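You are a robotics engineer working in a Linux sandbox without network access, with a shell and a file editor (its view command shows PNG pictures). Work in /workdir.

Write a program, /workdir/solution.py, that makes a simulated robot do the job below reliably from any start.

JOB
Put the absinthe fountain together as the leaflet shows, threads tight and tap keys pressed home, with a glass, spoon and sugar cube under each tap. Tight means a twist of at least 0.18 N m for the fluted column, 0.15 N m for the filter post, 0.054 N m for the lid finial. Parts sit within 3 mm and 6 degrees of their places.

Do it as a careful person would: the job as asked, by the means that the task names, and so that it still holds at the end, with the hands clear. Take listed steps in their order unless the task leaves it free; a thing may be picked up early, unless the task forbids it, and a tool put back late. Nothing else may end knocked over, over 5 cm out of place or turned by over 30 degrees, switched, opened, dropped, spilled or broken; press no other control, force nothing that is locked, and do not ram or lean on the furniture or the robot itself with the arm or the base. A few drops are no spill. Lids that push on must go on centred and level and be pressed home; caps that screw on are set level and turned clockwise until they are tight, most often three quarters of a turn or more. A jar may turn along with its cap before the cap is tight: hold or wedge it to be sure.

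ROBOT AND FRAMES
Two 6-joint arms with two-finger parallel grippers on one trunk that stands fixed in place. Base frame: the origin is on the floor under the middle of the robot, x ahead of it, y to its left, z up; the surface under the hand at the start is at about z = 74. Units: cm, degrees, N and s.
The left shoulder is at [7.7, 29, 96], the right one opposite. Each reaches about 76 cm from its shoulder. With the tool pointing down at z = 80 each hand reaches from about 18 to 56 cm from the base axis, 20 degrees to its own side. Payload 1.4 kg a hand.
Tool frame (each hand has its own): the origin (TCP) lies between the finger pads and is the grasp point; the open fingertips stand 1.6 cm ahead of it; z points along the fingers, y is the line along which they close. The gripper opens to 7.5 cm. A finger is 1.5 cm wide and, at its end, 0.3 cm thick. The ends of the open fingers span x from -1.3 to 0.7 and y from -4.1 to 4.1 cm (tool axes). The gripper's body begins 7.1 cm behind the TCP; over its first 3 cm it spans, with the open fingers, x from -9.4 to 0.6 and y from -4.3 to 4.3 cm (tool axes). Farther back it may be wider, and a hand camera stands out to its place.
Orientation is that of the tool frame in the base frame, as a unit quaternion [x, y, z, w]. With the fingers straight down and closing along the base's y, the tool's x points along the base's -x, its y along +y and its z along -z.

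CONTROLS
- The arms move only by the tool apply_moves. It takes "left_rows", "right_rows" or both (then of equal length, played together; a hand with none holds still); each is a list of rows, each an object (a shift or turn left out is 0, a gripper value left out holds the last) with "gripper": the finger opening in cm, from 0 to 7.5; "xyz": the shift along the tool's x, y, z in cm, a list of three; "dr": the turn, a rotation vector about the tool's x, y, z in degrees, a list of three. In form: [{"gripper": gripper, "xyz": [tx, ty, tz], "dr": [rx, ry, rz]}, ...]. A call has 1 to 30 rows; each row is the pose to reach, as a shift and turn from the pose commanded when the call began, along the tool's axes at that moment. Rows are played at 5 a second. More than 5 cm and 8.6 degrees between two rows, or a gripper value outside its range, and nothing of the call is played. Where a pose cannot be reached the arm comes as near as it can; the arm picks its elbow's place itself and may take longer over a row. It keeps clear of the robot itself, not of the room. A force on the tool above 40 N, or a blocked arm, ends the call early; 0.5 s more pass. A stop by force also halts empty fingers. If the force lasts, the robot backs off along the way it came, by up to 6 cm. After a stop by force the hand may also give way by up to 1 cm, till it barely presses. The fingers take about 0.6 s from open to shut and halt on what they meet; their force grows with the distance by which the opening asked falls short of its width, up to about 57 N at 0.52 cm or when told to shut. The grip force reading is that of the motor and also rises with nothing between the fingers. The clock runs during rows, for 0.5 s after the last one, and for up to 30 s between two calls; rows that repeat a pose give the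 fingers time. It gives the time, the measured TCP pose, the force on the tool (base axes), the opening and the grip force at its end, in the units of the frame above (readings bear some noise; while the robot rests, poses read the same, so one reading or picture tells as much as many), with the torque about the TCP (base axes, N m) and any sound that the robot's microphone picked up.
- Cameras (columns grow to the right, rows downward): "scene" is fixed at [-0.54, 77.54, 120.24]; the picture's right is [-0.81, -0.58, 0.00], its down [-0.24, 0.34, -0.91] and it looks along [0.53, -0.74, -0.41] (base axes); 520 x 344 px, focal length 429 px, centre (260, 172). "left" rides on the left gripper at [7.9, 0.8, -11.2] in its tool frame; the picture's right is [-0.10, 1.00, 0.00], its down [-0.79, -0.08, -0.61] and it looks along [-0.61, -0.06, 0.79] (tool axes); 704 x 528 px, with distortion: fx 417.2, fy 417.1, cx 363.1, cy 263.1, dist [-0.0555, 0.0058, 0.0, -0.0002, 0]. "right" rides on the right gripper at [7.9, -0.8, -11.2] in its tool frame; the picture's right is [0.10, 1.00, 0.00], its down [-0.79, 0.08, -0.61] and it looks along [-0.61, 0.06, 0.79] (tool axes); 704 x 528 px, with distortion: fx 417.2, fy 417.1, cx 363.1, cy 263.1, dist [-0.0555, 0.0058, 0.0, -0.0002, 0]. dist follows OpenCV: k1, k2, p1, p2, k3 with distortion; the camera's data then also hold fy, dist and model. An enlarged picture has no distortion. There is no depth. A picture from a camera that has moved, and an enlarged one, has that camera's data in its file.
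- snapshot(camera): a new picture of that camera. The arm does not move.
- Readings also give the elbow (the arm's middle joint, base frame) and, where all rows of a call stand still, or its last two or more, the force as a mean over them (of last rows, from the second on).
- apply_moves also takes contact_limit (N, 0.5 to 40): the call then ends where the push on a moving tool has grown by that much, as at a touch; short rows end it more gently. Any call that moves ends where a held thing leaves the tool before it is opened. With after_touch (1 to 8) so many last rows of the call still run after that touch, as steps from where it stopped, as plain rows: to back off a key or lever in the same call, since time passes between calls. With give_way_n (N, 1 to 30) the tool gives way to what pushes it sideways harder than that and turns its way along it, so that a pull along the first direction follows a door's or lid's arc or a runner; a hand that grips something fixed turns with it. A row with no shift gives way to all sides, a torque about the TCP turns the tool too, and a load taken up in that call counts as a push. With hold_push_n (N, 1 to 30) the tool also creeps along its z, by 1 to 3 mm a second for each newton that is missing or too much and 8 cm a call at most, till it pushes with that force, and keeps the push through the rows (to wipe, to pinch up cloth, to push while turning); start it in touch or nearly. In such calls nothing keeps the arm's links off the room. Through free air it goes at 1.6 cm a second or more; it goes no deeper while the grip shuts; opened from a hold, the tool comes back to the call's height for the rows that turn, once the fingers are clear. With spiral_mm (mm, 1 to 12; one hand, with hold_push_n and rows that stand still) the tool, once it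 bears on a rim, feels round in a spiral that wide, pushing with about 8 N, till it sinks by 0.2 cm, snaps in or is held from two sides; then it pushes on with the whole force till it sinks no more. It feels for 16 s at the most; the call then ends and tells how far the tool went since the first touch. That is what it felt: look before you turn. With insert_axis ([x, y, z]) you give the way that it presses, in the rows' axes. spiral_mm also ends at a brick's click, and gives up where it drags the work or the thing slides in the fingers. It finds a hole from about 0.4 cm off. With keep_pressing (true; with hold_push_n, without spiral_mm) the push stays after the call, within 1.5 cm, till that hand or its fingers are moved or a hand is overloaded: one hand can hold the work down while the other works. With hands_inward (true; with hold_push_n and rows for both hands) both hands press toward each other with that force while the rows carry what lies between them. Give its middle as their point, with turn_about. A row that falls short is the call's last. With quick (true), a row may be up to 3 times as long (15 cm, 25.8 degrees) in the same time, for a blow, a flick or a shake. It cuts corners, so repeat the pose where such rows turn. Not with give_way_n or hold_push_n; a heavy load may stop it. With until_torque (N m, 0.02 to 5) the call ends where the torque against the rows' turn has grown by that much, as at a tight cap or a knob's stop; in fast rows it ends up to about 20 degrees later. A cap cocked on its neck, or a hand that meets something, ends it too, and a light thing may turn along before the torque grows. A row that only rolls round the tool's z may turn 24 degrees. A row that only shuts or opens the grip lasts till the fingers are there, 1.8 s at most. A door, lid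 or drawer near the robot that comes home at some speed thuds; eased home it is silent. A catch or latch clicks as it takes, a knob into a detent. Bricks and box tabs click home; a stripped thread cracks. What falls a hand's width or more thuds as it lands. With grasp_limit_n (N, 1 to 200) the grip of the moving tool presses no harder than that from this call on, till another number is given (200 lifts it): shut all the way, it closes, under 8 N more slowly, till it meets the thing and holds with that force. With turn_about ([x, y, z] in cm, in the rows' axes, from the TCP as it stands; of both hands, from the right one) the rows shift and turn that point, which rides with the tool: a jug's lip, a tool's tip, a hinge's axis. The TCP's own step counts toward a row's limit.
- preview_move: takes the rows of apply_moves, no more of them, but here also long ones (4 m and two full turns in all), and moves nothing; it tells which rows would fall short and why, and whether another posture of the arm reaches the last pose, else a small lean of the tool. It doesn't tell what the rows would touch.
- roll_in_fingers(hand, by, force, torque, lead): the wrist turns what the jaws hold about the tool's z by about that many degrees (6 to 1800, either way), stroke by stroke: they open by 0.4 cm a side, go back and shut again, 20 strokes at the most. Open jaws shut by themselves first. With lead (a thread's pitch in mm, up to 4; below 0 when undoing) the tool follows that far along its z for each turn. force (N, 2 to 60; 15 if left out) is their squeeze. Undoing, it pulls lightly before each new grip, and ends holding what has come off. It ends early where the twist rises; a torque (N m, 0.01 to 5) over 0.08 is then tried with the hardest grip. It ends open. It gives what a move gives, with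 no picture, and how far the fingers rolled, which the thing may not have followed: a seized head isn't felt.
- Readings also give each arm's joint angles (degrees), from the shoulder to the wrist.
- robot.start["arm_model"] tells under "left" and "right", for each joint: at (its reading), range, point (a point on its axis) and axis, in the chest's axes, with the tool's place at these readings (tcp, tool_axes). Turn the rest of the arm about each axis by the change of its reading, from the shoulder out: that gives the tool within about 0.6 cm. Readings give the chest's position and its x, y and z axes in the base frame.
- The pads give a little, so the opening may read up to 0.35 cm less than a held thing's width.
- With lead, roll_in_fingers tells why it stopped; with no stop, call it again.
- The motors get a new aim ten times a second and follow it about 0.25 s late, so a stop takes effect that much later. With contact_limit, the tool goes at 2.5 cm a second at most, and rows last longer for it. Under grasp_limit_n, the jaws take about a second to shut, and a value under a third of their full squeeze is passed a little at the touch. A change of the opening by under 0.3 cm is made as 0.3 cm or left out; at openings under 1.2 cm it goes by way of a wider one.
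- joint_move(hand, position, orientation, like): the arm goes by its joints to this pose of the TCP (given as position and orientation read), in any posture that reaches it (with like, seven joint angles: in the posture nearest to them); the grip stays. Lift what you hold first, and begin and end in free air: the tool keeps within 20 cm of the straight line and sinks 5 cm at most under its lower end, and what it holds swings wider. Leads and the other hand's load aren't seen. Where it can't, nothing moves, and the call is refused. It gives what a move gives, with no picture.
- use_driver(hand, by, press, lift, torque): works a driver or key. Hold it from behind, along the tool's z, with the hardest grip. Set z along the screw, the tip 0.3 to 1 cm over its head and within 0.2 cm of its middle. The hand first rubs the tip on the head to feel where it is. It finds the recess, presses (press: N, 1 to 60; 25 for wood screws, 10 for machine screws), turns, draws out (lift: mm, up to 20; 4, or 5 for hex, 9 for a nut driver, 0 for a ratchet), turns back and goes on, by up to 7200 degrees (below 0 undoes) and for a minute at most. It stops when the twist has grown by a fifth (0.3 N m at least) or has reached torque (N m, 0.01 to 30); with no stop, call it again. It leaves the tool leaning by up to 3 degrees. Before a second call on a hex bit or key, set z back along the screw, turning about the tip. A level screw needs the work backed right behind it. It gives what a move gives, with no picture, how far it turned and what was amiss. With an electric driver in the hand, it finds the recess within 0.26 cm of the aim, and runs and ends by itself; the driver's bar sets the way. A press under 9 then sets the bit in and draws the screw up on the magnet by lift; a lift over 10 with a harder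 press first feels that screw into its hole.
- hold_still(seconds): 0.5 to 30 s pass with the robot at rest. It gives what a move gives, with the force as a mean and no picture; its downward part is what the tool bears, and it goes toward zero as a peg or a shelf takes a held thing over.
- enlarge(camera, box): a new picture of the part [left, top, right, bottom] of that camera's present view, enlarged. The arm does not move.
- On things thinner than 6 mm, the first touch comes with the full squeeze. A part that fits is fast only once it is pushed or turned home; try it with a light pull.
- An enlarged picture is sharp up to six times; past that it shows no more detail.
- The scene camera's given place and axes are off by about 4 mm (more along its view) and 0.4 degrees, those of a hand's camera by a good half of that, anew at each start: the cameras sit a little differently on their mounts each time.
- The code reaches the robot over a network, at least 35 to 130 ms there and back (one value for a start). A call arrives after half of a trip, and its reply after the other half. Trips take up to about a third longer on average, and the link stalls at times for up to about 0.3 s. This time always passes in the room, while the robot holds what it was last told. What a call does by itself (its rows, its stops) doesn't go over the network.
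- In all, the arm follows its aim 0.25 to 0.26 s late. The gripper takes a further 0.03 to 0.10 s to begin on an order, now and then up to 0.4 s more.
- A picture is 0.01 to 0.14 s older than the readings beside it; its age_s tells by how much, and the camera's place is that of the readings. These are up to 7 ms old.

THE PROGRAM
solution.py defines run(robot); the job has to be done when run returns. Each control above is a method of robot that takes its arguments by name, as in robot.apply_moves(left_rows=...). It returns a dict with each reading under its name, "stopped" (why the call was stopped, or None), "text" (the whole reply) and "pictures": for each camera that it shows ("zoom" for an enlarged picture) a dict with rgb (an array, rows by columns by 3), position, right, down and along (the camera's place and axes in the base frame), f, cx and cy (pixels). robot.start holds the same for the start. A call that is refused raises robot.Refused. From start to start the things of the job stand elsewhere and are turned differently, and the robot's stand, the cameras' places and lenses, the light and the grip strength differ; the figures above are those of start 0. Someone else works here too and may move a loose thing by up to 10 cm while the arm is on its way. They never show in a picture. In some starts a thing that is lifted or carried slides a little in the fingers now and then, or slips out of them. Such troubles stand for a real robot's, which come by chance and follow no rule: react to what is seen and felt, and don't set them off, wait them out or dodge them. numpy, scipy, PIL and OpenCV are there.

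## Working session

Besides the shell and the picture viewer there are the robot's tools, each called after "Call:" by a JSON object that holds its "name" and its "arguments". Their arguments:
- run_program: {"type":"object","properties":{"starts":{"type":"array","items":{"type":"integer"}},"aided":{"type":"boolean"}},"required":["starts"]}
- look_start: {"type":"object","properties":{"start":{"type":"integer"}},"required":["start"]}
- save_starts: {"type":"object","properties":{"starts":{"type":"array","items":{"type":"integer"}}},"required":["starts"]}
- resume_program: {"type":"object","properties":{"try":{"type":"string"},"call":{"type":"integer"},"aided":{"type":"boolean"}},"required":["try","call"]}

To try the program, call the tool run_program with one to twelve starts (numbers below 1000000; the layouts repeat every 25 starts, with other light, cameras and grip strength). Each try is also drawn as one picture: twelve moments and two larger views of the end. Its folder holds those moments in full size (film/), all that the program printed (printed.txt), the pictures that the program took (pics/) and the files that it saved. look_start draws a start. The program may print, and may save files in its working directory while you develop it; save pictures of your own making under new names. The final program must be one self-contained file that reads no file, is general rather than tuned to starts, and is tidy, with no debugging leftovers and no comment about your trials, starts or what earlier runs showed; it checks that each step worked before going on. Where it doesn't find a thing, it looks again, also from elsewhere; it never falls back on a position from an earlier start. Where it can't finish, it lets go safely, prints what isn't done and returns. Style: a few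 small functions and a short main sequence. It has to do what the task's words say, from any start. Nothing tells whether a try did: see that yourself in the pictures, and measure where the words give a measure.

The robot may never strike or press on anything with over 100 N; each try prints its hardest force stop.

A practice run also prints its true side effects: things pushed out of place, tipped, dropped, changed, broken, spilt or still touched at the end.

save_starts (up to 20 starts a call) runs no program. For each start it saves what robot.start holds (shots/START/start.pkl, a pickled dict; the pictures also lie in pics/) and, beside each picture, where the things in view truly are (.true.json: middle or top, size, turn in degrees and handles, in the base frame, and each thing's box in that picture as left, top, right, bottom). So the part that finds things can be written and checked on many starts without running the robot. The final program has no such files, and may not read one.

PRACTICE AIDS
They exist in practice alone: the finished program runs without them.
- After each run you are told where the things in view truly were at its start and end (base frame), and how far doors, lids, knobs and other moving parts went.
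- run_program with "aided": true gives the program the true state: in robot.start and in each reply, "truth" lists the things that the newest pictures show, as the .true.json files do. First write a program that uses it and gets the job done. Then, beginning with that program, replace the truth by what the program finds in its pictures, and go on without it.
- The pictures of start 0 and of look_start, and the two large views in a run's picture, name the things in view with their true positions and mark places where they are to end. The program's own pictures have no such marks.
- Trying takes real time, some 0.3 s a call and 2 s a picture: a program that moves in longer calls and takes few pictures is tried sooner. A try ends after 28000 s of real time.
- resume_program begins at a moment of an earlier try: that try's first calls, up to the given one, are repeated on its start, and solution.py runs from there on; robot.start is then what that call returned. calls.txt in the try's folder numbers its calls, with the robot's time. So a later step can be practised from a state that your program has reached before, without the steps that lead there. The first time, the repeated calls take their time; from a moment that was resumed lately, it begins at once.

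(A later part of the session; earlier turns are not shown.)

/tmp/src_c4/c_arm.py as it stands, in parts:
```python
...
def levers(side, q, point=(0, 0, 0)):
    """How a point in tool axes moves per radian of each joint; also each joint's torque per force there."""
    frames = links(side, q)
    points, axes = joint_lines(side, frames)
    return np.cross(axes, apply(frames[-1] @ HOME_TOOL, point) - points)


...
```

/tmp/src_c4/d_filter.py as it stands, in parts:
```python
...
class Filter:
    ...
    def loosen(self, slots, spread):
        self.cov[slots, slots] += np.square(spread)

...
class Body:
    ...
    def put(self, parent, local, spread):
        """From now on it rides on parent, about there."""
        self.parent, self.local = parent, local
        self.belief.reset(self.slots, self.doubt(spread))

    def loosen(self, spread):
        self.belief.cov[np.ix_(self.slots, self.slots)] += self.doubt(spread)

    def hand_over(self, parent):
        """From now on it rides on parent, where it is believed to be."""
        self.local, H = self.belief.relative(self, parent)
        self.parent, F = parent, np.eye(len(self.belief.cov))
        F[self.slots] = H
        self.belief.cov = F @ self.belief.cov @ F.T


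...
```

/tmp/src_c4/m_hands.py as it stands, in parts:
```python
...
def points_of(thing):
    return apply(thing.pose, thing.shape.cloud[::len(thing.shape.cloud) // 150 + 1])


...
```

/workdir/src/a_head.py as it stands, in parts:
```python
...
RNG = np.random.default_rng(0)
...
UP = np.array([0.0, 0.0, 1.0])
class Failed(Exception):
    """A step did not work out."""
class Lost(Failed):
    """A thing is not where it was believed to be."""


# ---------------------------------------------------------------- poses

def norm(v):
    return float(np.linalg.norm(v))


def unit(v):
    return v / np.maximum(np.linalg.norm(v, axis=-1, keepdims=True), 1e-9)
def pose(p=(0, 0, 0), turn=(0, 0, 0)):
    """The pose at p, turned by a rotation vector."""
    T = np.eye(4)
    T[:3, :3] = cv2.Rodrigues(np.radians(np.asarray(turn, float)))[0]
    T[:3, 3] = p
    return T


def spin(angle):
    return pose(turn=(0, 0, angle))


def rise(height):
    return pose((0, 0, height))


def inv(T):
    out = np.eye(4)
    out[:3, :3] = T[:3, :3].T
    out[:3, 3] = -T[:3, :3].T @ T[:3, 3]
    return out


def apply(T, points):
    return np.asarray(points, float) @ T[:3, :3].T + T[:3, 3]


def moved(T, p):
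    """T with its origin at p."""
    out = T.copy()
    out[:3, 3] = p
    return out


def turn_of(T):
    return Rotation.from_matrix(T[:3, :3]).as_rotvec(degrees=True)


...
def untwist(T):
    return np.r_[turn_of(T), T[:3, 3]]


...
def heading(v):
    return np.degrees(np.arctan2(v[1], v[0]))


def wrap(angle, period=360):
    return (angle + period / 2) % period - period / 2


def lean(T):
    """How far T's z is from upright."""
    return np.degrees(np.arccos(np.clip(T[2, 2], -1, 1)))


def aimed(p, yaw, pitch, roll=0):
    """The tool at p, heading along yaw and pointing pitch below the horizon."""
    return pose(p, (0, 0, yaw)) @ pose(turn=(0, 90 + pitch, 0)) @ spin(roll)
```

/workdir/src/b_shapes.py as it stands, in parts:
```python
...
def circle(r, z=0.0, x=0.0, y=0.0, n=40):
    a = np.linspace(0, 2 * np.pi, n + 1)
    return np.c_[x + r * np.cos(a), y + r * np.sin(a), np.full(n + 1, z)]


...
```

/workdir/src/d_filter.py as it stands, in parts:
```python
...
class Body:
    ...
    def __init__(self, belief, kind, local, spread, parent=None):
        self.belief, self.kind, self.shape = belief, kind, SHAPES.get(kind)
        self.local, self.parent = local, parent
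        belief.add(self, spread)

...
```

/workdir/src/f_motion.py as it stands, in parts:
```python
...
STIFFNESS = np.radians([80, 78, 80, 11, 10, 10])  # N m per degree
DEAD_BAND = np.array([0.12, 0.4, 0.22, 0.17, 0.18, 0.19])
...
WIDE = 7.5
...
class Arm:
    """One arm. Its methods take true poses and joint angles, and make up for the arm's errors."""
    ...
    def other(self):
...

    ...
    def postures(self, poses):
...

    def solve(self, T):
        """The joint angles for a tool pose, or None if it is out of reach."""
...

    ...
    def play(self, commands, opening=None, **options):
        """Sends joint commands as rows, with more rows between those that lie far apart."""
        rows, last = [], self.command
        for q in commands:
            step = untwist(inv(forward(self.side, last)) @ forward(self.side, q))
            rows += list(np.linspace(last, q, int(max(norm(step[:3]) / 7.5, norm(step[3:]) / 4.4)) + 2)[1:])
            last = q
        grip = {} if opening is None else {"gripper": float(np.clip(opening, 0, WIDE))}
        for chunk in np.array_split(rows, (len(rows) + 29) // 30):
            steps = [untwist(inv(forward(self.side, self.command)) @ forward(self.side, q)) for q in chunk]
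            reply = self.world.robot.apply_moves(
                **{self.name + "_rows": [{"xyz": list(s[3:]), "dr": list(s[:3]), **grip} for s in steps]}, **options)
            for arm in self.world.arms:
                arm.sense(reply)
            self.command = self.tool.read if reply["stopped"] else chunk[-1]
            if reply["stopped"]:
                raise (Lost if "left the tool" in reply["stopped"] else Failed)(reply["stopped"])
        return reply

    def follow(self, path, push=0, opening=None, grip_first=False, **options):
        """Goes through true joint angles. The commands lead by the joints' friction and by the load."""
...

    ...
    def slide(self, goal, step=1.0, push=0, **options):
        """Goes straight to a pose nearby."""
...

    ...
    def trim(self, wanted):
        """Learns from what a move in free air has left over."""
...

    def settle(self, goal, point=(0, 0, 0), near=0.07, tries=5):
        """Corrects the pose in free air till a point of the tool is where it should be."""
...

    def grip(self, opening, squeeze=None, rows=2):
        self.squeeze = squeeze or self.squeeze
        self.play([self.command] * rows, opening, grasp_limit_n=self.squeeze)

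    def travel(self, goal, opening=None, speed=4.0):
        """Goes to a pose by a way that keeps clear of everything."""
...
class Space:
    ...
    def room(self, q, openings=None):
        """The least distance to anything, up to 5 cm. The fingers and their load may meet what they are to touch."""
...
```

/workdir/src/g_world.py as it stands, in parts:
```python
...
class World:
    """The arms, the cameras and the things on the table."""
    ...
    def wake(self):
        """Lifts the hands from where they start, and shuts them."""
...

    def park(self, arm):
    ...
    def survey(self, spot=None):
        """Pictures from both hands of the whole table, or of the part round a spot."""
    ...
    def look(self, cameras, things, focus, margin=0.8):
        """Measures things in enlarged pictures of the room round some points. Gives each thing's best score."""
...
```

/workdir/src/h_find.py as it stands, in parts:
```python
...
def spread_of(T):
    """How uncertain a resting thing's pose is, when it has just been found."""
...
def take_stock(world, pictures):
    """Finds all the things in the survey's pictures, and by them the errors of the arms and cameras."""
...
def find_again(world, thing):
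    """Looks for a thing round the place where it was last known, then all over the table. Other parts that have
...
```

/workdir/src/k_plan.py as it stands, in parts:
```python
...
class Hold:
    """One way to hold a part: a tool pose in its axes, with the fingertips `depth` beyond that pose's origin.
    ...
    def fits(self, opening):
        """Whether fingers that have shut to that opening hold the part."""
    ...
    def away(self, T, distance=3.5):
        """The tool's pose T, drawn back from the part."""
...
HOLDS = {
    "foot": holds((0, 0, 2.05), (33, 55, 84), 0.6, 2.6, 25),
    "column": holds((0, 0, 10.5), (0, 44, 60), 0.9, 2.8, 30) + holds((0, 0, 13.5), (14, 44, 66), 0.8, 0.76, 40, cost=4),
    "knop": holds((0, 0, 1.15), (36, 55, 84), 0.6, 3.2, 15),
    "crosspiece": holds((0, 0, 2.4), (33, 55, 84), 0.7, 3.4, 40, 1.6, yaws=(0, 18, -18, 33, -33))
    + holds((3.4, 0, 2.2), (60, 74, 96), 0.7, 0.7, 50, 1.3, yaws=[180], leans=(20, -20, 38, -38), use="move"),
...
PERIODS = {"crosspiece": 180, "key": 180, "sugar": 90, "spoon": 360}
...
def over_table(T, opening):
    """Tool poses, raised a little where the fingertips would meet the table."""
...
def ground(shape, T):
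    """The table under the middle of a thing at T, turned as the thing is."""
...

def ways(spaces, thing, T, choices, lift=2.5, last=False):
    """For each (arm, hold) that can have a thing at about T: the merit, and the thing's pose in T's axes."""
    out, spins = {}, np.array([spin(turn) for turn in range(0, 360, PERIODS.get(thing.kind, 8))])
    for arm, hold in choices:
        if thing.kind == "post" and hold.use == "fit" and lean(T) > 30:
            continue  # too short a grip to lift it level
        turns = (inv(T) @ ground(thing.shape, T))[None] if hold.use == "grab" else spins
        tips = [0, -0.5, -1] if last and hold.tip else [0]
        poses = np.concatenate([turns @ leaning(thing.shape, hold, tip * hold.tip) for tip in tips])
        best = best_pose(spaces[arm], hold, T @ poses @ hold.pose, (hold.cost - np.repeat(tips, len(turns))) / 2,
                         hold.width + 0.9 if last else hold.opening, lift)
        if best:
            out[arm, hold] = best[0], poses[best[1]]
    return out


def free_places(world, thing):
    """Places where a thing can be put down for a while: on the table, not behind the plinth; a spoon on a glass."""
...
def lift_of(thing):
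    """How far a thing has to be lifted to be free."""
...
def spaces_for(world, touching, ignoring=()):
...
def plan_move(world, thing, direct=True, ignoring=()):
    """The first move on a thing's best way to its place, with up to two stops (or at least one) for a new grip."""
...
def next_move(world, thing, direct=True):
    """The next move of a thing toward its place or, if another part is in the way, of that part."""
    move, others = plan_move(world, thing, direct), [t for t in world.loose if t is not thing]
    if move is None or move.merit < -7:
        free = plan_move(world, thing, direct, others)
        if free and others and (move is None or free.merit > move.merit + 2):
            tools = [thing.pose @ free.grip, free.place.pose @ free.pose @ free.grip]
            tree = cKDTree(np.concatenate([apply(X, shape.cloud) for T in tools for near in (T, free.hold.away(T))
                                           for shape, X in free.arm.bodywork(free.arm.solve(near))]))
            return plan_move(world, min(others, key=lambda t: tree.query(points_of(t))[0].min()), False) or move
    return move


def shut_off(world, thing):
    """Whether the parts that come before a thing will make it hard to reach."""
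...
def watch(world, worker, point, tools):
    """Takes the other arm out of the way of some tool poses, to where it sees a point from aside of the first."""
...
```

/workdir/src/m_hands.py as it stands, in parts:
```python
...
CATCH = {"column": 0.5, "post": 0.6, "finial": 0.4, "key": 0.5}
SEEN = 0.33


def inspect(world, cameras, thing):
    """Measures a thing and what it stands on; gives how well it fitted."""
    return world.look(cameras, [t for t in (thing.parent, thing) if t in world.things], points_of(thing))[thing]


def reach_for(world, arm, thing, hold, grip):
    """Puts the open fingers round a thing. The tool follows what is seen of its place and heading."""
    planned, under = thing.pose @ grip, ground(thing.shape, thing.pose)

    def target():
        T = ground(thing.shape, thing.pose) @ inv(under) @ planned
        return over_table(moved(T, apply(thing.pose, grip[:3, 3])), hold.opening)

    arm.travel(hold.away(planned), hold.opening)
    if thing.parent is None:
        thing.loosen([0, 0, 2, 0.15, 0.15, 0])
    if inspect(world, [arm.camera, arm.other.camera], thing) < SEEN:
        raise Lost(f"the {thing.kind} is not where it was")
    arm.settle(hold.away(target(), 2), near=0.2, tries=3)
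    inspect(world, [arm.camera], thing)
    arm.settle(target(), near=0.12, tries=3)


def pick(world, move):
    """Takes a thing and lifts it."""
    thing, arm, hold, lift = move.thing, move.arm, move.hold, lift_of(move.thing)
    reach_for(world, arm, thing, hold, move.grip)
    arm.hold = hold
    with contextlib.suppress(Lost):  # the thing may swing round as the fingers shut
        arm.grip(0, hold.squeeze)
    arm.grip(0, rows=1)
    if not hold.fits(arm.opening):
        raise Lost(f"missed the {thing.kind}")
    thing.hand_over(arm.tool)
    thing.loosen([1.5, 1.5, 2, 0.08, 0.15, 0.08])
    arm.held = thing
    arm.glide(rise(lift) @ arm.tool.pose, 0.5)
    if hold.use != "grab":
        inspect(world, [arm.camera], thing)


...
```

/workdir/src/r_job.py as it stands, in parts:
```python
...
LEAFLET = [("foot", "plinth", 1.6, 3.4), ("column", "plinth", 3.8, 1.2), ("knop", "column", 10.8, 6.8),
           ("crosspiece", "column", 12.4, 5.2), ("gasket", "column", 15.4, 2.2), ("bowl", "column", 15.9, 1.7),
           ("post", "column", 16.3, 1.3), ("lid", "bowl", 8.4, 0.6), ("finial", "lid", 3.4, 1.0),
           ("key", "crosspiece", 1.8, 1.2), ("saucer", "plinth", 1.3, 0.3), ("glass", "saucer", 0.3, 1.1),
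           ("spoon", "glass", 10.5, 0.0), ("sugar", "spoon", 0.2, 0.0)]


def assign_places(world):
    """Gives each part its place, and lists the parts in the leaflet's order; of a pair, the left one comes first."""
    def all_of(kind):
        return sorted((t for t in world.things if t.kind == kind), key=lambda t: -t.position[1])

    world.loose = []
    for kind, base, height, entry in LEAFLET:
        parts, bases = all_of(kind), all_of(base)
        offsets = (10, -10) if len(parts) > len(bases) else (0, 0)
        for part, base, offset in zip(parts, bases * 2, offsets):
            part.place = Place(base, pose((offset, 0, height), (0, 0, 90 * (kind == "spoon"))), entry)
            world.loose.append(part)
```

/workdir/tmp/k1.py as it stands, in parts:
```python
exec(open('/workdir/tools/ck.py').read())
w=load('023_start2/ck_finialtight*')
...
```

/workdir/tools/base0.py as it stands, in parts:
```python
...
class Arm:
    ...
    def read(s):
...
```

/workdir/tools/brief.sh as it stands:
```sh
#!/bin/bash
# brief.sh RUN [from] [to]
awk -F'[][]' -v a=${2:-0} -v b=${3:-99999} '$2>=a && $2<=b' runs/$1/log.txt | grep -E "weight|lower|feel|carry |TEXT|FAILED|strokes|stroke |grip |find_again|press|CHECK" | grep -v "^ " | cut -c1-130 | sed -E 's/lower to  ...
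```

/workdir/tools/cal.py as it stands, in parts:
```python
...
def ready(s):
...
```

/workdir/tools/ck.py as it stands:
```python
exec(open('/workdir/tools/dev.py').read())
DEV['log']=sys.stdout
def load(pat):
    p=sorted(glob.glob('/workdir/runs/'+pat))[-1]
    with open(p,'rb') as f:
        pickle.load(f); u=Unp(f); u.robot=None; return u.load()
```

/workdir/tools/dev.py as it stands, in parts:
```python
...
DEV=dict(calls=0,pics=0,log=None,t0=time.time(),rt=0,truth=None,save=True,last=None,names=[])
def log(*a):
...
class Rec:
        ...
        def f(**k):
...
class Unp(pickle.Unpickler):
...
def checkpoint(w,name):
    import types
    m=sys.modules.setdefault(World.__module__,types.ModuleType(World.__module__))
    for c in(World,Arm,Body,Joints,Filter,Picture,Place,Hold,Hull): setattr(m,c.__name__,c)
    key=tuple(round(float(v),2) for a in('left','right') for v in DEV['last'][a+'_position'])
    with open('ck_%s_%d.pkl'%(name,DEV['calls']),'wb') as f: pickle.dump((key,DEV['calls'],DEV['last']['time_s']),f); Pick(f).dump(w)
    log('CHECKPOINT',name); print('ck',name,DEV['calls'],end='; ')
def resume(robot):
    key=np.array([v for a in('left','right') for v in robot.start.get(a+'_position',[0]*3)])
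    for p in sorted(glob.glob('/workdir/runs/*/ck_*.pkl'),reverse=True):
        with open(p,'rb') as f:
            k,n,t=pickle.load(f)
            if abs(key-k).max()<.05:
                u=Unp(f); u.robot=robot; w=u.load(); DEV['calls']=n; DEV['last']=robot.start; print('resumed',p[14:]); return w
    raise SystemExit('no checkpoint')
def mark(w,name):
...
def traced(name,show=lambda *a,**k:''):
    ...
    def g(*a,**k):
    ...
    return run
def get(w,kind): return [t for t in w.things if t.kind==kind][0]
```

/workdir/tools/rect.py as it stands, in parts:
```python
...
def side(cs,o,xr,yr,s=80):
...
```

```bash
cd /workdir; cp -r src /tmp/src_c6a; python3 - <<'E'
p='src/a_head.py'; s=open(p).read()
s=s.replace('''    """A thing is not where it was believed to be."""
''','''    """A thing is not where it was believed to be."""

    def __init__(self, thing, message):
        super().__init__(message)
        self.thing = thing


class Resisted(Failed):
    """A turn met the twist that it was to stop at."""
''')
open(p,'w').write(s)
p='src/f_motion.py'; s=open(p).read()
s=s.replace('''            self.command = self.tool.read if reply["stopped"] else chunk[-1]
            if reply["stopped"]:
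                raise (Lost if "left the tool" in reply["stopped"] else Failed)(reply["stopped"])
''','''            why = reply["stopped"]
            self.command = self.tool.read if why else chunk[-1]
            if why and "left the tool" in why:
                raise Lost(self.held, "a thing slipped from the fingers")
            if why:
                raise (Resisted if "torque grew" in why else Failed)(why)
''')
s=s.replace('''        self.play([self.command] * rows, opening, grasp_limit_n=self.squeeze)''','''        return self.play([self.command] * rows, opening, grasp_limit_n=self.squeeze)''')
open(p,'w').write(s)

p='src/d_filter.py'; s=open(p).read()
s=s.replace("self.local, self.parent = local, parent\n        belief.add","self.local, self.parent, self.mishaps = local, parent, 0\n        belief.add")
open(p,'w').write(s)

p='src/k_plan.py'; s=open(p).read()
s=s.replace('''            out[arm, hold] = best[0], poses[best[1]]''','''            out[arm, hold] = best[0] + whim(thing), poses[best[1]]''')
s=s.replace('''def ways(spaces,''','''def whim(thing):
    """Some chance in the choices for a thing, so that what went wrong isn't tried the same way again."""
    return RNG.normal(0, 0.2 * min(thing.mishaps, 3))


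def ways(spaces,''')
s=s.replace('''            return plan_move(world, min(others, key=lambda t: tree.query(points_of(t))[0].min()), False) or move
    return move
''','''            move = plan_move(world, min(others, key=lambda t: tree.query(points_of(t))[0].min()), False) or move
    if move is None:
        raise Failed(f"found no way to move the {thing.kind}")
    return move
''')
s=s.replace('''    """The next move of a thing toward its place or, if another part is in the way, of that part."""
''','''    """The next move of a thing toward its place or, if another part is on it or in the way, of that part."""
    for load in world.things:
        if load.parent is thing:
            return next_move(world, load, False)
''')
open(p,'w').write(s)

p='src/m_hands.py'; s=open(p).read()
i=s.index('def inspect(')
s=s[:i]+'''def inspect(world, cameras, thing):
    """Measures a thing and what it stands on; gives how well it fitted."""
    return world.look(cameras, [t for t in (thing.parent, thing) if t in world.things], points_of(thing))[thing]


def confirm(world, arm, thing):
    """Measures a thing from both hands, and makes sure that it is there."""
    if inspect(world, [arm.camera, arm.other.camera], thing) < SEEN:
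        raise Lost(thing, f"the {thing.kind} is not where it should be")


def reach_for(world, arm, thing, hold, grip):
    """Puts the open fingers round a thing. The tool follows what is seen of its place and heading."""
    planned, under = thing.pose @ grip, ground(thing.shape, thing.pose)

    def target():
        T = ground(thing.shape, thing.pose) @ inv(under) @ planned
        return over_table(moved(T, apply(thing.pose, grip[:3, 3])), hold.opening)

    arm.travel(hold.away(planned), hold.opening)
    if thing.parent is None:
        thing.loosen([0, 0, 2, 0.15, 0.15, 0])
    confirm(world, arm, thing)
    arm.hold = hold
    arm.settle(hold.away(target(), 2), near=0.2, tries=3)
    inspect(world, [arm.camera], thing)
    arm.settle(target(), near=0.12, tries=3)


def draw_back(arm, opening):
    """Opens the fingers, and takes them away from what they are round."""
    hold, arm.hold, arm.held = arm.hold, None, None
    arm.follow([arm.tool.angles])
    arm.grip(opening)
    arm.glide(hold.away(arm.tool.pose), 0.7)


def pick(world, move):
    """Takes a thing and lifts it."""
    thing, arm, hold, lift = move.thing, move.arm, move.hold, lift_of(move.thing)
    reach_for(world, arm, thing, hold, move.grip)
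    with contextlib.suppress(Lost):  # the thing may swing round as the fingers shut
        arm.grip(0, hold.squeeze)
    arm.grip(0, rows=1)
    if not hold.fits(arm.opening):
        raise Lost(thing, f"missed the {thing.kind}")
    thing.hand_over(arm.tool)
    thing.loosen([1.5, 1.5, 2, 0.08, 0.15, 0.08])
    arm.held, arm.move = thing, move
    arm.glide(rise(lift) @ arm.tool.pose, 0.5)
    if hold.use != "grab":
        inspect(world, [arm.camera], thing)


def align(world, arm, place, seat, height, near):
    """Brings the held thing to that height over its seat."""
    thing, cameras = arm.held, [arm.camera, arm.other.camera, world.scene]
    for _ in range(5):
        spot, radius = apply(place.pose, place.entry * UP), np.clip(thing.shape.cloud[:, 1].max(), 1.6, 5)
        scores = world.look(cameras, [place.base, thing], np.r_[spot + circle(radius, 2.2, n=12), spot + circle(radius, -1.5, n=12)])
        if scores[thing] < 0.4:
            thing.loosen([6, 6, 6, 0.4, 0.1, 0.4])
            continue
        above, cameras = place.pose @ rise(height) @ seat, cameras[:2]
        miss = apply(inv(above), thing.position)
        if norm(miss[:2]) < near and abs(miss[2]) < 0.2 and norm(turn_of(inv(above) @ thing.pose)) < 1.2:
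            return
        arm.settle(above @ inv(thing.local), thing.local[:3, 3], near * 0.7)


def height_over(place, seat, thing):
    return (inv(place.pose) @ thing.pose)[2, 3] - seat[2, 3]


def lower(arm, place, seat, height, push=0, step=0.25):
    """Lowers the held thing to that height over its seat; gives the height that it got to."""
    arm.slide(place.pose @ rise(height) @ seat @ inv(arm.held.local), step, push)
    return height_over(place, seat, arm.held)


def feel_round(arm, place, seat, radius):
    """Slides the held thing in a spiral over what it rests on, pressing lightly."""
    t = np.linspace(0, 1, 29)[1:]
    height, turns = height_over(place, seat, arm.held) - 0.3, 6 * np.pi * t ** 0.8
    path = [arm.solve(place.pose @ pose((r * np.cos(a), r * np.sin(a), height)) @ seat @ inv(arm.held.local))
            for r, a in zip(radius * np.minimum(0.3 + t, 5 - 5 * t), turns)]
    arm.follow([q for q in path if q is not None])


def insert(world, arm, place, seat):
    """Threads the held thing onto its place, or sets it on it; seat is its pose in the place's axes."""
    thing, entry = arm.held, place.entry
    stop = CATCH.get(thing.kind, 0)
    first, inside = max(entry - 0.7, stop - 0.15), max(entry - 0.35, stop + 0.2)
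    arm.travel(place.pose @ rise(entry + 0.5) @ seat @ inv(thing.local))
    thing.loosen([2, 2, 2, 0.15, 0.1, 0.15])
    for _ in range(4):
        align(world, arm, place, seat, entry + 0.35, 0.07)
        for radius in (0.3, 0.55, None):
            if lower(arm, place, seat, first) < inside or entry == 0:
                if any(lower(arm, place, seat, stop, push, 0.4) < stop + 0.2 for push in ((0.7, 2, 4) if entry else [0])):
                    return
            if radius:
                feel_round(arm, place, seat, radius)
        arm.glide(place.pose @ rise(entry + 0.4) @ seat @ inv(thing.local), 0.4)
        thing.loosen([1, 1, 1, 0.08, 0.06, 0.08])
    raise Failed(f"the {thing.kind} does not go in")


def set_down(arm, T):
    """Sets the held thing down on the table, at that pose."""
    goal = T @ inv(arm.held.local)
    arm.travel(rise(2) @ goal)
    arm.settle(rise(0.5) @ goal, near=0.15, tries=3)
    arm.slide(rise(-0.15) @ goal, 0.2)


def deliver(world, arm, place, seat):
    """Puts the held thing at a place, lets go of it and sees where it has come to rest."""
    thing, hold, base = arm.held, arm.hold, place.base
    if base is None:
        set_down(arm, place.pose @ seat)
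        thing.put(None, place.seat, spread_of(place.seat) * (1, 1, 1, 0.5, 0.5, 1))
    else:
        insert(world, arm, place, seat)
        thing.put(base, place.seat @ rise(CATCH.get(thing.kind, 0)), [1.2, 1.2, 3, 0.15, 0.15, 0.15])
        base.loosen(np.array([0.2, 0.2, 1.5, 0.08, 0.08, 0.02]) * (base.kind in SHIFTING))
    draw_back(arm, min(WIDE, arm.opening + 0.9))
    if hold.use == "grab":
        raise Lost(thing, f"the {thing.kind} may have rolled")
    confirm(world, arm, thing)


def carry(world, move):
    """Makes one planned move."""
    thing, arm, place = move.thing, move.arm, move.place
    goal = place.pose @ move.pose @ move.grip
    tools = [rise(place.entry) @ goal, goal, thing.pose @ move.grip]
    watch(world, arm, apply(place.pose, place.entry * UP), tools + [move.hold.away(T) for T in tools])
    pick(world, move)
    deliver(world, arm, place, move.pose)


def put_aside(world, arm):
    """Puts the held thing down at the best free place that its grip allows."""
    thing, hold = arm.held, arm.hold
    spaces = spaces_for(world, [thing])
    options = [(value, place, X) for place in free_places(world, thing)
               for value, X in ways(spaces, thing, place.pose, [(arm, hold)]).values()]
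    if not options:
        raise Failed(f"found no room for the {thing.kind}")
    _, place, X = max(options, key=lambda option: option[0])
    world.park(arm.other)
    deliver(world, arm, place, X @ hold.pose @ inv(arm.move.grip))


# ---------------------------------------------------------------- screwing and pressing

# Each thread's pitch, the twist at which to stop, the squeeze that bears it, and the push on the part.
# The push on the finial keeps the lid from turning with it.
THREADS = {"column": (0.125, 0.27, 45, 1), "post": (0.125, 0.22, 40, 1), "finial": (0.1, 0.09, 35, 10)}


def plan_strokes(world, thing):
    """The arm, the hold and the widest free arc of headings (clockwise) for turning a part on its thread."""
    spaces, turns, plans = spaces_for(world, [thing, thing.place.base]), np.arange(360, -360, -6), []
    spins = np.array([spin(turn) for turn in turns[:60]])
    for arm, hold in itertools.product(world.arms, [h for h in HOLDS[thing.kind] if h.use == "fit" and h.width > 2]):
        poses = thing.place.pose @ spins @ hold.pose
        q = arm.postures(np.array([poses, rise(1.2) @ poses, hold.away(rise(1) @ poses)]))
        free = [slack > 4 and spaces[arm].room(posture, [hold.width + 0.8]) > 0.3
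                for posture, slack in zip(q[0], arm.slack(q[:2]).min(0))]
        for ok, run in itertools.groupby(range(120), lambda i: free[i % 60]):
            run = list(run)
            cut = max(0, len(run) - 23) // 2
            arc = turns[run[cut:len(run) - cut]]
            if ok and len(arc) > 3 and arm.slack(q[2, run[len(run) // 2] % 60]) > 2:
                plans.append((np.log(len(arc)) + 0.02 * cut - hold.cost / 2 + whim(thing), arm, hold, arc))
    if not plans:
        raise Failed(f"can't reach the {thing.kind} to turn it")
    return max(plans, key=lambda plan: plan[0])[1:]


def arc_path(arm, thing, arc):
    path = [arm.solve(thing.pose @ spin(turn) @ arm.hold.pose) for turn in arc]
    if any(q is None for q in path):
        raise Failed(f"can't reach the {thing.kind} to turn it")
    return path


def stroke(arm, thing, arc, squeeze, push, **limit):
    """Turns a part through an arc, or till it resists, and comes back with open fingers. Gives the angle turned."""
    path, end = arc_path(arm, thing, arc), len(arc) - 1
    arm.follow(path[:1], push, 0, True, grasp_limit_n=squeeze)
    if not arm.hold.fits(arm.opening):
        raise Failed(f"missed the {thing.kind}")
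    try:
        arm.follow(path[1:] + path[-1:] * 2, [push] * end + [0, 0], **limit)
    except Resisted:
        end = np.argmin(np.linalg.norm(path - arm.tool.angles, axis=1))
    arm.follow(path[end::-1] + path[:1], 0, arm.hold.width + 0.8, True)
    arm.trim(path[0])
    return arc[0] - arc[end]


def screw(world, thing):
    """Turns a part till it has gone all the way down and resists with more than the twist that makes it tight."""
    (pitch, torque, squeeze, push), place = THREADS[thing.kind], thing.place
    arm, hold, arc = plan_strokes(world, thing)
    tools = [thing.pose @ spin(turn) @ hold.pose for turn in np.roll(np.linspace(arc[0], arc[-1], 5), 3)]
    watch(world, arm, thing.position, tools + [hold.away(T) for T in tools])
    reach_for(world, arm, thing, hold, spin(arc[len(arc) // 2]) @ hold.pose)
    arm.follow(arc_path(arm, thing, arc[len(arc) // 2::-1]), 0, hold.width + 0.8, True)
    gap = height_over(place, np.eye(4), thing)
    for _ in range(int(2.5 * CATCH[thing.kind] / pitch) + 3):
        turned, resists = 0, False
        while turned < 300 and not resists:
            angle = stroke(arm, thing, arc, squeeze, push, until_torque=torque)
            turned, resists = turned + angle, angle < arc[0] - arc[-1]
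            thing.local = rise(-min(max(gap, 0), pitch * angle / 360)) @ thing.local
        thing.put(place.base, rise(height_over(place, np.eye(4), thing)) @ place.seat, [0.3, 0.3, 0, 0.03, 0.03, 0.1])
        inspect(world, [arm.other.camera, arm.camera], thing)
        before, gap = gap, height_over(place, np.eye(4), thing)
        if resists and gap < 0.15:
            stroke(arm, thing, arc[:4], squeeze, push)
            arm.follow(arc_path(arm, thing, arc[:len(arc) // 2 + 1]))
            return draw_back(arm, arm.opening)
        if before - gap < 0.4 * pitch:
            squeeze, push = min(1.15 * squeeze, 60), min(1.15 * push, 16)
    raise Failed(f"the {thing.kind} does not come tight")


# A key goes home when it is squeezed together with the spout under it.
PINCHES = [Hold(aimed(0.9 * UP, yaw, 0, roll), 0, 0.7, 4.7, 36, 2.4) for yaw in range(0, 180, 10) for roll in (90, -90)]


def press_home(world, key):
    """Presses a key into its tap, till it snaps in or the fingers tell that it is all the way down."""
    options = ways(spaces_for(world, [key, key.parent]), key, key.pose, itertools.product(world.arms, PINCHES), 0)
    if not options:
        raise Failed("can't reach the key to press it")
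    (arm, hold), (_, X) = max(options.items(), key=lambda option: option[1][0])
    tool = key.pose @ X @ hold.pose
    watch(world, arm, key.position, [tool, hold.away(tool)])
    reach_for(world, arm, key, hold, rise(-0.2) @ X @ hold.pose)
    if not any("snap" in arm.grip(0, squeeze, rows=6)["text"] or 4.3 < arm.opening < 4.6 for squeeze in (hold.squeeze, 60)):
        raise Failed("the key does not go home")
    draw_back(arm, hold.opening)
    key.put(key.parent, key.place.seat, [0.3, 0.3, 3, 0.03, 0.03, 0.15])
    confirm(world, arm, key)
'''
s=s.replace('''SEEN = 0.33
''','''# These may shift when something is put on them.
SHIFTING = ("saucer", "glass", "spoon")
SEEN = 0.33
''')
open(p,'w').write(s)

p='src/r_job.py'; s=open(p).read()
s=s.replace('''            world.loose.append(part)
''','''            world.loose.append(part)
    world.parts = list(world.loose)


def in_place(part, share=0.7, lift=0.0):
    """Whether a part is at its place within a share of the 3 mm and 6 degrees allowed, or up to `lift` above that."""
    T = inv(part.place.pose) @ part.pose
    yaw = wrap(heading(T[:3, 0]), PERIODS[part.kind]) if part.kind in PERIODS else 0
    miss = norm((*T[:2, 3], max(T[2, 3] - lift, 0)))
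    return part.parent is part.place.base and miss < 0.3 * share and np.hypot(lean(T), yaw) < 6 * share


def fetch(world, part):
    """One move toward having a part at a place from which it can be taken later."""
    move = next_move(world, part, False)
    carry(world, move)
    return move.thing is part


def mount(world, part):
    """One step toward having a part at its place and fastened. Gives whether it is so."""
    if not in_place(part, lift=1.5 * CATCH.get(part.kind, 0)):
        carry(world, next_move(world, part))
        return False
    if part.kind in THREADS:
        screw(world, part)
    if part.kind == "key":
        press_home(world, part)
    return in_place(part, 0.9)


def free_hands(world):
    """Puts down what the hands hold, and takes them clear."""
    for arm in world.arms:
        if arm.held:
            put_aside(world, arm)
        elif arm.hold:
            draw_back(arm, arm.hold.opening)


def recover(world, mishap):
    """Makes good a step that went wrong, and what goes wrong in doing so."""
    lost = []
    for _ in range(4):
        print("Trouble:", mishap)
        thing = getattr(mishap, "thing", None)
        if thing:
            lost += [thing] * (thing not in lost)
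            for arm in world.arms:
                if arm.held is thing:
                    arm.held = None
                    thing.put(None, ground(thing.shape, thing.pose), LOOSE)
        try:
            free_hands(world)
            while lost:
                find_again(world, lost[0])
                lost.pop(0)
            return
        except Failed as another:
            mishap = another
    raise mishap


def persist(world, step, part):
    """Repeats a step for a part till it tells that it is done."""
    for _ in range(12):
        try:
            if step(world, part):
                return
        except Failed as mishap:
            part.mishaps += 1
            recover(world, mishap)
    raise Failed(f"gave up on the {part.kind}")


def assemble(world):
    """Mounts the parts in order. Those of the table setting that are seen to have shifted are set again."""
    for _ in range(len(world.parts) + 8):
        if world.loose:
            persist(world, mount, world.loose[0])
            world.loose = [part for part in world.parts if part in world.loose[1:]
                           or part.kind in SHIFTING + ("sugar",) and not in_place(part, 0.95)]


def run(robot):
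    world = World(robot)
    try:
        world.wake()
        take_stock(world, world.survey())
        assign_places(world)
        for part in world.parts:
            if shut_off(world, part):
                persist(world, fetch, part)
        assemble(world)
    except (Failed, robot.Refused) as reason:
        print("Stopped:", reason)
    for arm in world.arms:
        with contextlib.suppress(Failed):
            free_hands(world)
            world.park(arm)
    print("Not done: " + ", ".join(part.kind for part in world.loose) if world.loose else "The fountain is ready.")
''')
open(p,'w').write(s)
E
cat > tools/trace.py <<'E'
traced('lower',lambda r,arm,place,seat,h,*a:'to %.2f %s got %.2f lateral %s'%(h,a,r,(inv(place.pose@seat)@arm.held.pose)[:2,3]))
traced('feel_round',lambda r,arm,place,seat,rad:'%.2f got %.2f lateral %s'%(rad,height_over(place,seat,arm.held),(inv(place.pose@seat)@arm.held.pose)[:2,3]))
traced('align',lambda r,w,arm,place,seat,h,near:'%s'%untwist(inv(place.pose@rise(h)@seat)@arm.held.pose))
def show(p): return 'NONE' if p is None else '%s %s %s pitch %.0f merit %.1f to %s'%(p.thing.kind,p.arm.name,p.hold.use,np.degrees(np.arcsin(-p.hold.pose[2,2])),p.merit,'goal' if p.place is p.thing.place else p.place.pose[:3,3])
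traced('next_move',lambda r,*a,**k:show(r))
traced('carry',lambda r,w,m:'%s off %s'%(m.thing.kind,untwist(inv(m.place.pose)@m.thing.pose)))
traced('plan_strokes',lambda r,w,t:'%s pitch %.0f arc %s'%(r[0].name,np.degrees(np.arcsin(-r[1].pose[2,2])),r[2][[0,-1]]))
traced('stroke',lambda r,arm,t,*a,**k:'Tz %d h %.3f'%(r,height_over(t.place,np.eye(4),t)))
traced('find_again',lambda r,w,t:'%s at %s lean %.0f'%(t.kind,t.position,lean(t.pose)))
traced('Space.detour',lambda r,sp,a,b,need,s:'need %s %s'%(need,r and len(r)))
_pick=pick
def pick(w,m):
    b=m.arm.bias.copy(); g=Arm.glide; st={}
    def glide(s,*a):
        st['b']=s.bias.copy(); g(s,*a)
    Arm.glide=glide
    try: _pick(w,m)
    finally: Arm.glide=g
    arm=m.arm; d=(arm.bias-st['b']); d=d+np.clip(d*7/3,-.21,.21); L=levers(arm.side,arm.tool.angles,apply(arm.held.local,arm.held.shape.middle))@UP/100/STIFFNESS
    log('weight',m.thing.kind,'%.2f'%(WEIGHTS.get(m.thing.kind,0)+(L*d/DEAD_BAND**2).sum()/(L*L/DEAD_BAND**2).sum()),'in hand off',untwist(m.grip@m.thing.local))
_recover=recover
def recover(w,mishap):
    log('MISHAP',mishap,''.join(traceback.format_tb(mishap.__traceback__)).count('File') and [f.name for f in traceback.extract_tb(mishap.__traceback__) if f.name!='g'])
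    _recover(w,mishap)
_mount=mount
def mount(w,part):
    r=_mount(w,part)
    if not r or part.kind in THREADS or part.kind=='key':
        if r: log('off',part.kind,untwist(inv(part.place.pose)@part.pose))
        was=w.loose; w.loose=was[1:] if r else was; mark(w,part.kind+'done'*bool(r)); w.loose=was
    return r
E
python3 - <<'E'
p='/workdir/tools/dev.py'; s=open(p).read()
s=s.replace("log('CHECKPOINT',name); print('ck',name,DEV['calls'],end='; ')","log('CHECKPOINT',name)")
s=s.replace("""u=Unp(f); u.robot=robot; w=u.load(); DEV['calls']=n;""","""u=Unp(f); u.robot=robot; w=patch(u.load()); DEV['calls']=n;""")
s=s.replace("def resume(robot):","""def patch(w):
    if not hasattr(w,'parts'):
        for t in w.things: t.mishaps=0
        for a in w.arms: a.hold=None
        w.parts=[t for k,*_ in LEAFLET for t in sorted(w.things,key=lambda t:(t in w.loose,w.loose.index(t) if t in w.loose else 0)) if t.kind==k]
    return w
def resume(robot):""")
s=s.replace("""def get(w,kind)""","""def whole(w):
    if DEV['calls']<70 and not getattr(w,'fetched',0):
        for part in w.parts:
            if shut_off(w,part): persist(w,fetch,part); log('FETCHED',part.kind)
        w.fetched=1
    assemble(w)
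    for arm in w.arms: w.park(arm)
    print('END',[t.kind for t in w.loose]); mark(w,'end')
def get(w,kind)""")
open(p,'w').write(s)
p='/workdir/tools/ck.py'; s=open(p).read()
s=s.replace("return u.load()","return patch(u.load())"); open(p,'w').write(s)
p='/workdir/tools/brief.sh'; s=open(p).read()
s=s.replace('weight|lower','MISHAP|FETCHED|next_move|off |weight|lower').replace('|grip ','').replace("|TEXT|","|TEXT h|"); open(p,'w').write(s)
E
cat tools/lib.py | head -20
cat > solution.py <<'E'
exec(open('/workdir/tools/dev.py').read())
def yaws(w,tag,names):
    w.robot.snapshot(camera='scene')
    d={t['name'].split()[-1]:t for t in DEV['truth']}
    log('YAW',tag,' '.join('%s %s'%(k,d[k]['yaw']) for k in names if k in d))
@guard
def run(w):
    if DEV['calls']==491:
        s=stroke
        def st(*a,**k):
            r=s(*a,**k); yaws(w,r,('crosspiece','bowl','lid')); return r
        globals()['stroke']=st
        return screw(w,get(w,'finial'))
    whole(w)
E
```

```text
import sys,pickle,json,time,glob,os
sys.path.insert(0,'/workdir/tools')
for _f in sorted(glob.glob('/workdir/src/[a-y]_*.py')): exec(compile(open(_f).read(),_f,'exec'))
from rect import hcat,vcat
np.set_printoptions(precision=2,suppress=True,linewidth=200)
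def overlay(im,picture,shape,T,blockers=(),col=(0,0,255),sc=1):
    px,_,_=visible_edges(picture,shape,T,blockers)
    for u in px: cv2.circle(im,tuple((((u+.5)*sc-.5)*16).astype(int)),8,col,-1,cv2.LINE_AA,4)
    return px
def bgr(p,sc=1,g=1.3): return cv2.resize(np.clip(p.rgb[:,:,::-1]*g,0,255).astype(np.uint8),None,fx=sc,fy=sc,interpolation=cv2.INTER_CUBIC if sc>=1 else cv2.INTER_AREA)
def campose(c):
    T=np.eye(4); T[:3,:3]=Rotation.from_matrix(np.c_[c['right'],c['down'],c['along']]).as_matrix(); T[:3,3]=c['position']; return T
KIND={'marble plinth':'plinth','bell foot':'foot','green knop':'knop','tap crosspiece':'crosspiece','rubber gasket':'gasket','fountain bowl':'bowl','domed lid':'lid','pewter saucer':'saucer','absinthe glass':'glass','slotted spoon':'spoon','sugar cube':'sugar','fluted column':'column'}
def truth(s):
    out={}
    for c in['scene','left','right']:
        for t in json.load(open(f'/workdir/shots/{s}/pics/000_{c}.true.json'))['things']:
            if t['name'] in KIND:
                T=pose(t['centre'][:2]+[t['foot_top_z'][0]],(0,0,t['yaw']))
                if 'spoon' in t['name']: T=T@pose((-2.78,0,0))
```

Call:
{"name": "resume_program", "arguments": {"try": "025_start2", "call": 671, "aided": true}}

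```text
start 2: the program crashed; ended at 1433 s after 33 calls; force stops 0; side effects: none; picture: runs/028_start2/film.png
truly, at the start (base frame, cm): marble plinth middle [49.0, 2.0, 76.5], turned -90.0 degrees; bell foot middle [39.1, 22.1, 75.1], turned -3.0 degrees; green knop middle [30.5, 12.4, 74.8], turned -57.0 degrees; tap crosspiece middle [29.4, -6.8, 75.5], turned -102.0 degrees; rubber gasket middle [36.9, -3.0, 75.6], turned -84.0 degrees; fountain bowl middle [63.5, 29.4, 78.5], turned 107.0 degrees; domed lid middle [43.0, 32.7, 76.2], turned -86.0 degrees; pewter saucer middle [46.0, -22.0, 74.7], turned -33.0 degrees; absinthe glass middle [63.0, -1.4, 79.2], turned 75.0 degrees; slotted spoon middle [30.7, -27.1, 75.6], turned -89.0 degrees; sugar cube middle [59.1, -14.1, 74.7], turned -16.0 degrees; pewter saucer middle [63.3, -20.2, 74.7], turned -87.0 degrees; absinthe glass middle [59.9, -31.1, 79.2], turned 143.0 degrees; slotted spoon middle [36.1, -27.1, 75.6], turned -89.0 degrees; sugar cube middle [57.9, 14.6, 74.7], turned -135.0 degrees; fluted column middle [28.5, 34.4, 84.6], turned -86.0 degrees
truly, at the end (base frame, cm): marble plinth middle [49.0, 2.0, 76.5], turned -90.0 degrees; bell foot middle [48.9, 1.9, 76.7], turned -25.0 degrees; green knop middle [48.9, 1.9, 89.4], turned -84.0 degrees; tap crosspiece middle [49.0, 1.9, 91.7], turned -97.0 degrees; rubber gasket middle [48.9, 1.9, 93.4], turned -90.0 degrees; fountain bowl middle [48.9, 2.0, 98.2], turned 71.0 degrees; domed lid middle [48.9, 1.9, 104.2], turned -168.0 degrees; pewter saucer middle [46.0, -22.0, 74.7], turned -33.0 degrees; absinthe glass middle [63.0, -1.4, 79.2], turned 75.0 degrees; slotted spoon middle [30.7, -27.1, 75.6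], turned -89.0 degrees; sugar cube middle [59.1, -14.1, 74.7], turned -16.0 degrees; pewter saucer middle [49.0, 11.9, 75.8], turned -61.0 degrees; absinthe glass middle [59.9, -31.1, 79.2], turned 143.0 degrees; slotted spoon middle [36.1, -27.1, 75.6], turned -89.0 degrees; sugar cube middle [57.9, 14.6, 74.7], turned -135.0 degrees; fluted column middle [49.0, 2.0, 86.6], turned 156.0 degrees
resumed 025_start2/ck_pressed_671.pkl
Traceback (most recent call last):
  File "<string>", line 96, in run
  File "solution.py", line 14, in run
    whole(w)
    ~~~~~^^^
  File "<string>", line 105, in whole
  File "/workdir/src/r_job.py", line 103, in assemble
    persist(world, mount, world.loose[0])
    ~~~~~~~^^^^^^^^^^^^^^^^^^^^^^^^^^^^^^
  File "/workdir/src/r_job.py", line 91, in persist
    if step(world, part):
       ~~~~^^^^^^^^^^^^^
  File "<string>", line 30, in mount
  File "<string>", line 56, in mark
  File "<string>", line 37, in checkpoint
_pickle.PicklingError: Can't pickle <class '<run_path>.Move'>: attribute lookup Move on <run_path> failed
```

Call:
{"name": "resume_program", "arguments": {"try": "023_start2", "call": 491, "aided": true}}

```text
start 2: the program ran to its end; ended at 1169 s after 57 calls; force stops 0; side effects: none; picture: runs/029_start2/film.png
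truly, at the start (base frame, cm): marble plinth middle [49.0, 2.0, 76.5], turned -90.0 degrees; bell foot middle [39.1, 22.1, 75.1], turned -3.0 degrees; green knop middle [30.5, 12.4, 74.8], turned -57.0 degrees; tap crosspiece middle [29.4, -6.8, 75.5], turned -102.0 degrees; rubber gasket middle [36.9, -3.0, 75.6], turned -84.0 degrees; fountain bowl middle [63.5, 29.4, 78.5], turned 107.0 degrees; domed lid middle [43.0, 32.7, 76.2], turned -86.0 degrees; pewter saucer middle [46.0, -22.0, 74.7], turned -33.0 degrees; absinthe glass middle [63.0, -1.4, 79.2], turned 75.0 degrees; slotted spoon middle [30.7, -27.1, 75.6], turned -89.0 degrees; sugar cube middle [59.1, -14.1, 74.7], turned -16.0 degrees; pewter saucer middle [63.3, -20.2, 74.7], turned -87.0 degrees; absinthe glass middle [59.9, -31.1, 79.2], turned 143.0 degrees; slotted spoon middle [36.1, -27.1, 75.6], turned -89.0 degrees; sugar cube middle [57.9, 14.6, 74.7], turned -135.0 degrees; fluted column middle [28.5, 34.4, 84.6], turned -86.0 degrees
truly, at the end (base frame, cm): marble plinth middle [49.0, 2.0, 76.5], turned -90.0 degrees; bell foot middle [48.9, 1.9, 76.7], turned -25.0 degrees; green knop middle [48.9, 1.9, 89.4], turned -84.0 degrees; tap crosspiece middle [49.0, 1.9, 91.7], turned -97.0 degrees; rubber gasket middle [48.9, 1.9, 93.4], turned -90.0 degrees; fountain bowl middle [48.9, 2.0, 98.2], turned 71.0 degrees; domed lid middle [48.7, 2.1, 104.2], turned -162.0 degrees; pewter saucer middle [46.0, -22.0, 74.7], turned -33.0 degrees; absinthe glass middle [63.0, -1.4, 79.2], turned 75.0 degrees; slotted spoon middle [30.7, -27.1, 75.6], turned -89.0 degrees; sugar cube middle [59.1, -14.1, 74.7], turned -16.0 degrees; pewter saucer middle [63.3, -20.2, 74.7], turned -87.0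 degrees; absinthe glass middle [59.9, -31.1, 79.2], turned 143.0 degrees; slotted spoon middle [36.1, -27.1, 75.6], turned -89.0 degrees; sugar cube middle [57.9, 14.6, 74.7], turned -135.0 degrees; fluted column middle [49.0, 2.0, 86.6], turned 156.0 degrees
resumed 023_start2/ck_finial_491.pkl
calls 548 pics 16 real 343 robot 342
```

```bash
cd /workdir; sed -i 's/for c in(World,Arm,Body,Joints,Filter,Picture,Place,Hold,Hull)/for c in(World,Arm,Body,Joints,Filter,Picture,Place,Hold,Hull,Move)/; s/'"'Hold','Hull')"'/'"'Hold','Hull','Move')"'/' tools/dev.py; grep -c Move tools/dev.py; tools/brief.sh 028_start2; echo; grep -E "YAW|stroke |TEXT|see.*(lid|finial)" runs/029_start2/log.txt | cut -c1-110
```

```text
2
[671] next_move saucer right fit pitch 42 merit -0.8 to goal|[686] weight saucer 0.39 in hand off [-0.79 1.34 0.27 0.06 0.06 0.02]|[698] -0.15 () got -0.07 [-0.01 -0.02]|[699] 0.00 (0.7, 0.4) got -0.02 [-0.02 0.01]|[703] carry saucer off [ 0.18 -0.07 0. -0.05 0.1 -0.17]

[495]   see left lid 0.69 n=24 shift [ 0.06 -0.02 -0.01] turn 0.1
[495]   see left finial 0.74 n=198 shift [ 0.03 -0.06 -0.03] turn 0.2
[496]   see right lid 0.47 n=79 shift [-0.09 -0.06 -0.02] turn 0.1
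[496]   see right finial 0.64 n=171 shift [-0.01 -0.04 -0.01] turn 0.2
[499]   see left lid 0.74 n=19 shift [-0.02  0.01  0.01] turn 0.0
[499]   see left finial 0.70 n=199 shift [ 0.01 -0.03 -0.03] turn 0.0
[504] stroke Tz 120 h 0.345
[505] YAW 120 crosspiece -97.0 bowl 71.0 lid -149.0
[508] stroke Tz 120 h 0.312
[509] YAW 120 crosspiece -97.0 bowl 71.0 lid -150.0
[512] stroke Tz 120 h 0.278
[513] YAW 120 crosspiece -97.0 bowl 71.0 lid -150.0
[514]   see left lid 0.46 n=16 shift [ 0.05 -0.04  0.02] turn 0.1
[514]   see left finial 0.67 n=192 shift [ 0.15 -0.05 -0.07] turn 0.1
[517] stroke Tz 120 h 0.209
[518] YAW 120 crosspiece -97.0 bowl 71.0 lid -149.0
[521] stroke Tz 120 h 0.176
[522] YAW 120 crosspiece -97.0 bowl 71.0 lid -149.0
[525] stroke Tz 120 h 0.143
[526] YAW 120 crosspiece -97.0 bowl 71.0 lid -149.0
[527]   see left lid 0.74 n=17 shift [ 0.1  -0.05  0.04] turn 0.2
[527]   see left finial 0.67 n=184 shift [ 0.03  0.01 -0.1 ] turn 0.2
[530] stroke Tz 120 h 0.118
[531] YAW 120 crosspiece -97.0 bowl 71.0 lid -149.0
[534] stroke Tz 120 h 0.084
[535] YAW 120 crosspiece -97.0 bowl 71.0 lid -150.0
[537] TEXT stopped in row 20 (left hand): the torque grew by the amount asked; the commanded pose is now the m
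[538] stroke Tz 114 h 0.051
[539] YAW 114 crosspiece -97.0 bowl 71.0 lid -152.0
[540]   see left lid 0.81 n=18 shift [-0.03 -0.01 -0.03] turn 0.0
[540]   see left finial 0.71 n=176 shift [ 0.   -0.02 -0.05] turn 0.2
[543] stroke Tz 18 h 0.002
[544] YAW 18 crosspiece -97.0 bowl 71.0 lid -162.0
```

```bash
cd /workdir
python3 - <<'E'
p='src/r_job.py'; s=open(p).read()
s=s.replace('("saucer", "plinth", 1.3, 0.3)','("saucer", "plinth", 1.1, 0.5)')
i=s.index('def in_place('); j=s.index('def fetch(')
s=s[:i]+'''def in_place(part, reach=0.2, turn=4.0):
    """Whether a part is within that reach and turn of its place. What sits on a pin can't be off to the side."""
    T = inv(part.place.pose) @ part.pose
    yaw = wrap(heading(T[:3, 0]), PERIODS[part.kind]) if part.kind in PERIODS else 0
    miss = norm(T[:3, 3]) if part.kind in SETTING else max(T[2, 3] - 1.5 * CATCH.get(part.kind, 0), norm(T[:2, 3]) / 2)
    return part.parent is part.place.base and miss < reach and np.hypot(lean(T), yaw) < turn


'''+s[j:]
s=s.replace('''    if not in_place(part, lift=1.5 * CATCH.get(part.kind, 0)):''','''    if not in_place(part):''')
s=s.replace('''    return in_place(part, 0.9)
''','''    return True
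''')
s=s.replace('''or part.kind in SHIFTING + ("sugar",) and not in_place(part, 0.95)]''','''or part.kind in SETTING and not in_place(part, 0.28, 5.5)]''')
s=s.replace('''           ("spoon", "glass", 10.5, 0.0), ("sugar", "spoon", 0.2, 0.0)]
''','''           ("spoon", "glass", 10.5, 0.0), ("sugar", "spoon", 0.2, 0.0)]
SETTING = ("saucer", "glass", "spoon", "sugar")
''')
open(p,'w').write(s)
p='src/m_hands.py'; s=open(p).read()
s=s.replace('''# These may shift when something is put on them.
SHIFTING = ("saucer", "glass", "spoon")
SEEN = 0.33
''','''SEEN = 0.33


def unsettle(base):
    """Allows for the shift of a base that lies loose, after work on it."""
    if base.kind in ("crosspiece", "lid", "saucer", "glass", "spoon"):
        base.loosen([0.2, 0.2, 1.5, 0.08, 0.08, 0.02] if base.kind != "crosspiece" else [0.1, 0.1, 1.5, 0, 0, 0])
''')
s=s.replace('''        base.loosen(np.array([0.2, 0.2, 1.5, 0.08, 0.08, 0.02]) * (base.kind in SHIFTING))
''','''        unsettle(base)
''')
s=s.replace('''    thing.loosen([2, 2, 2, 0.15, 0.1, 0.15])
    for _ in range(4):''','''    thing.loosen([2, 2, 2, 0.15, 0.1, 0.15])
    unsettle(place.base)
    for _ in range(4):''')
s=s.replace('''        inspect(world, [arm.other.camera, arm.camera], thing)
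        before, gap''','''        unsettle(place.base)
        inspect(world, [arm.other.camera, arm.camera], thing)
        before, gap''')
open(p,'w').write(s)
E
cat > solution.py <<'E'
exec(open('/workdir/tools/dev.py').read())
@guard
def run(w):
    for t in w.things:
        if t.kind=='saucer': t.place.seat[2,3]=1.1; t.place.entry=.5
    whole(w)
E
```

```text
(no output)
```

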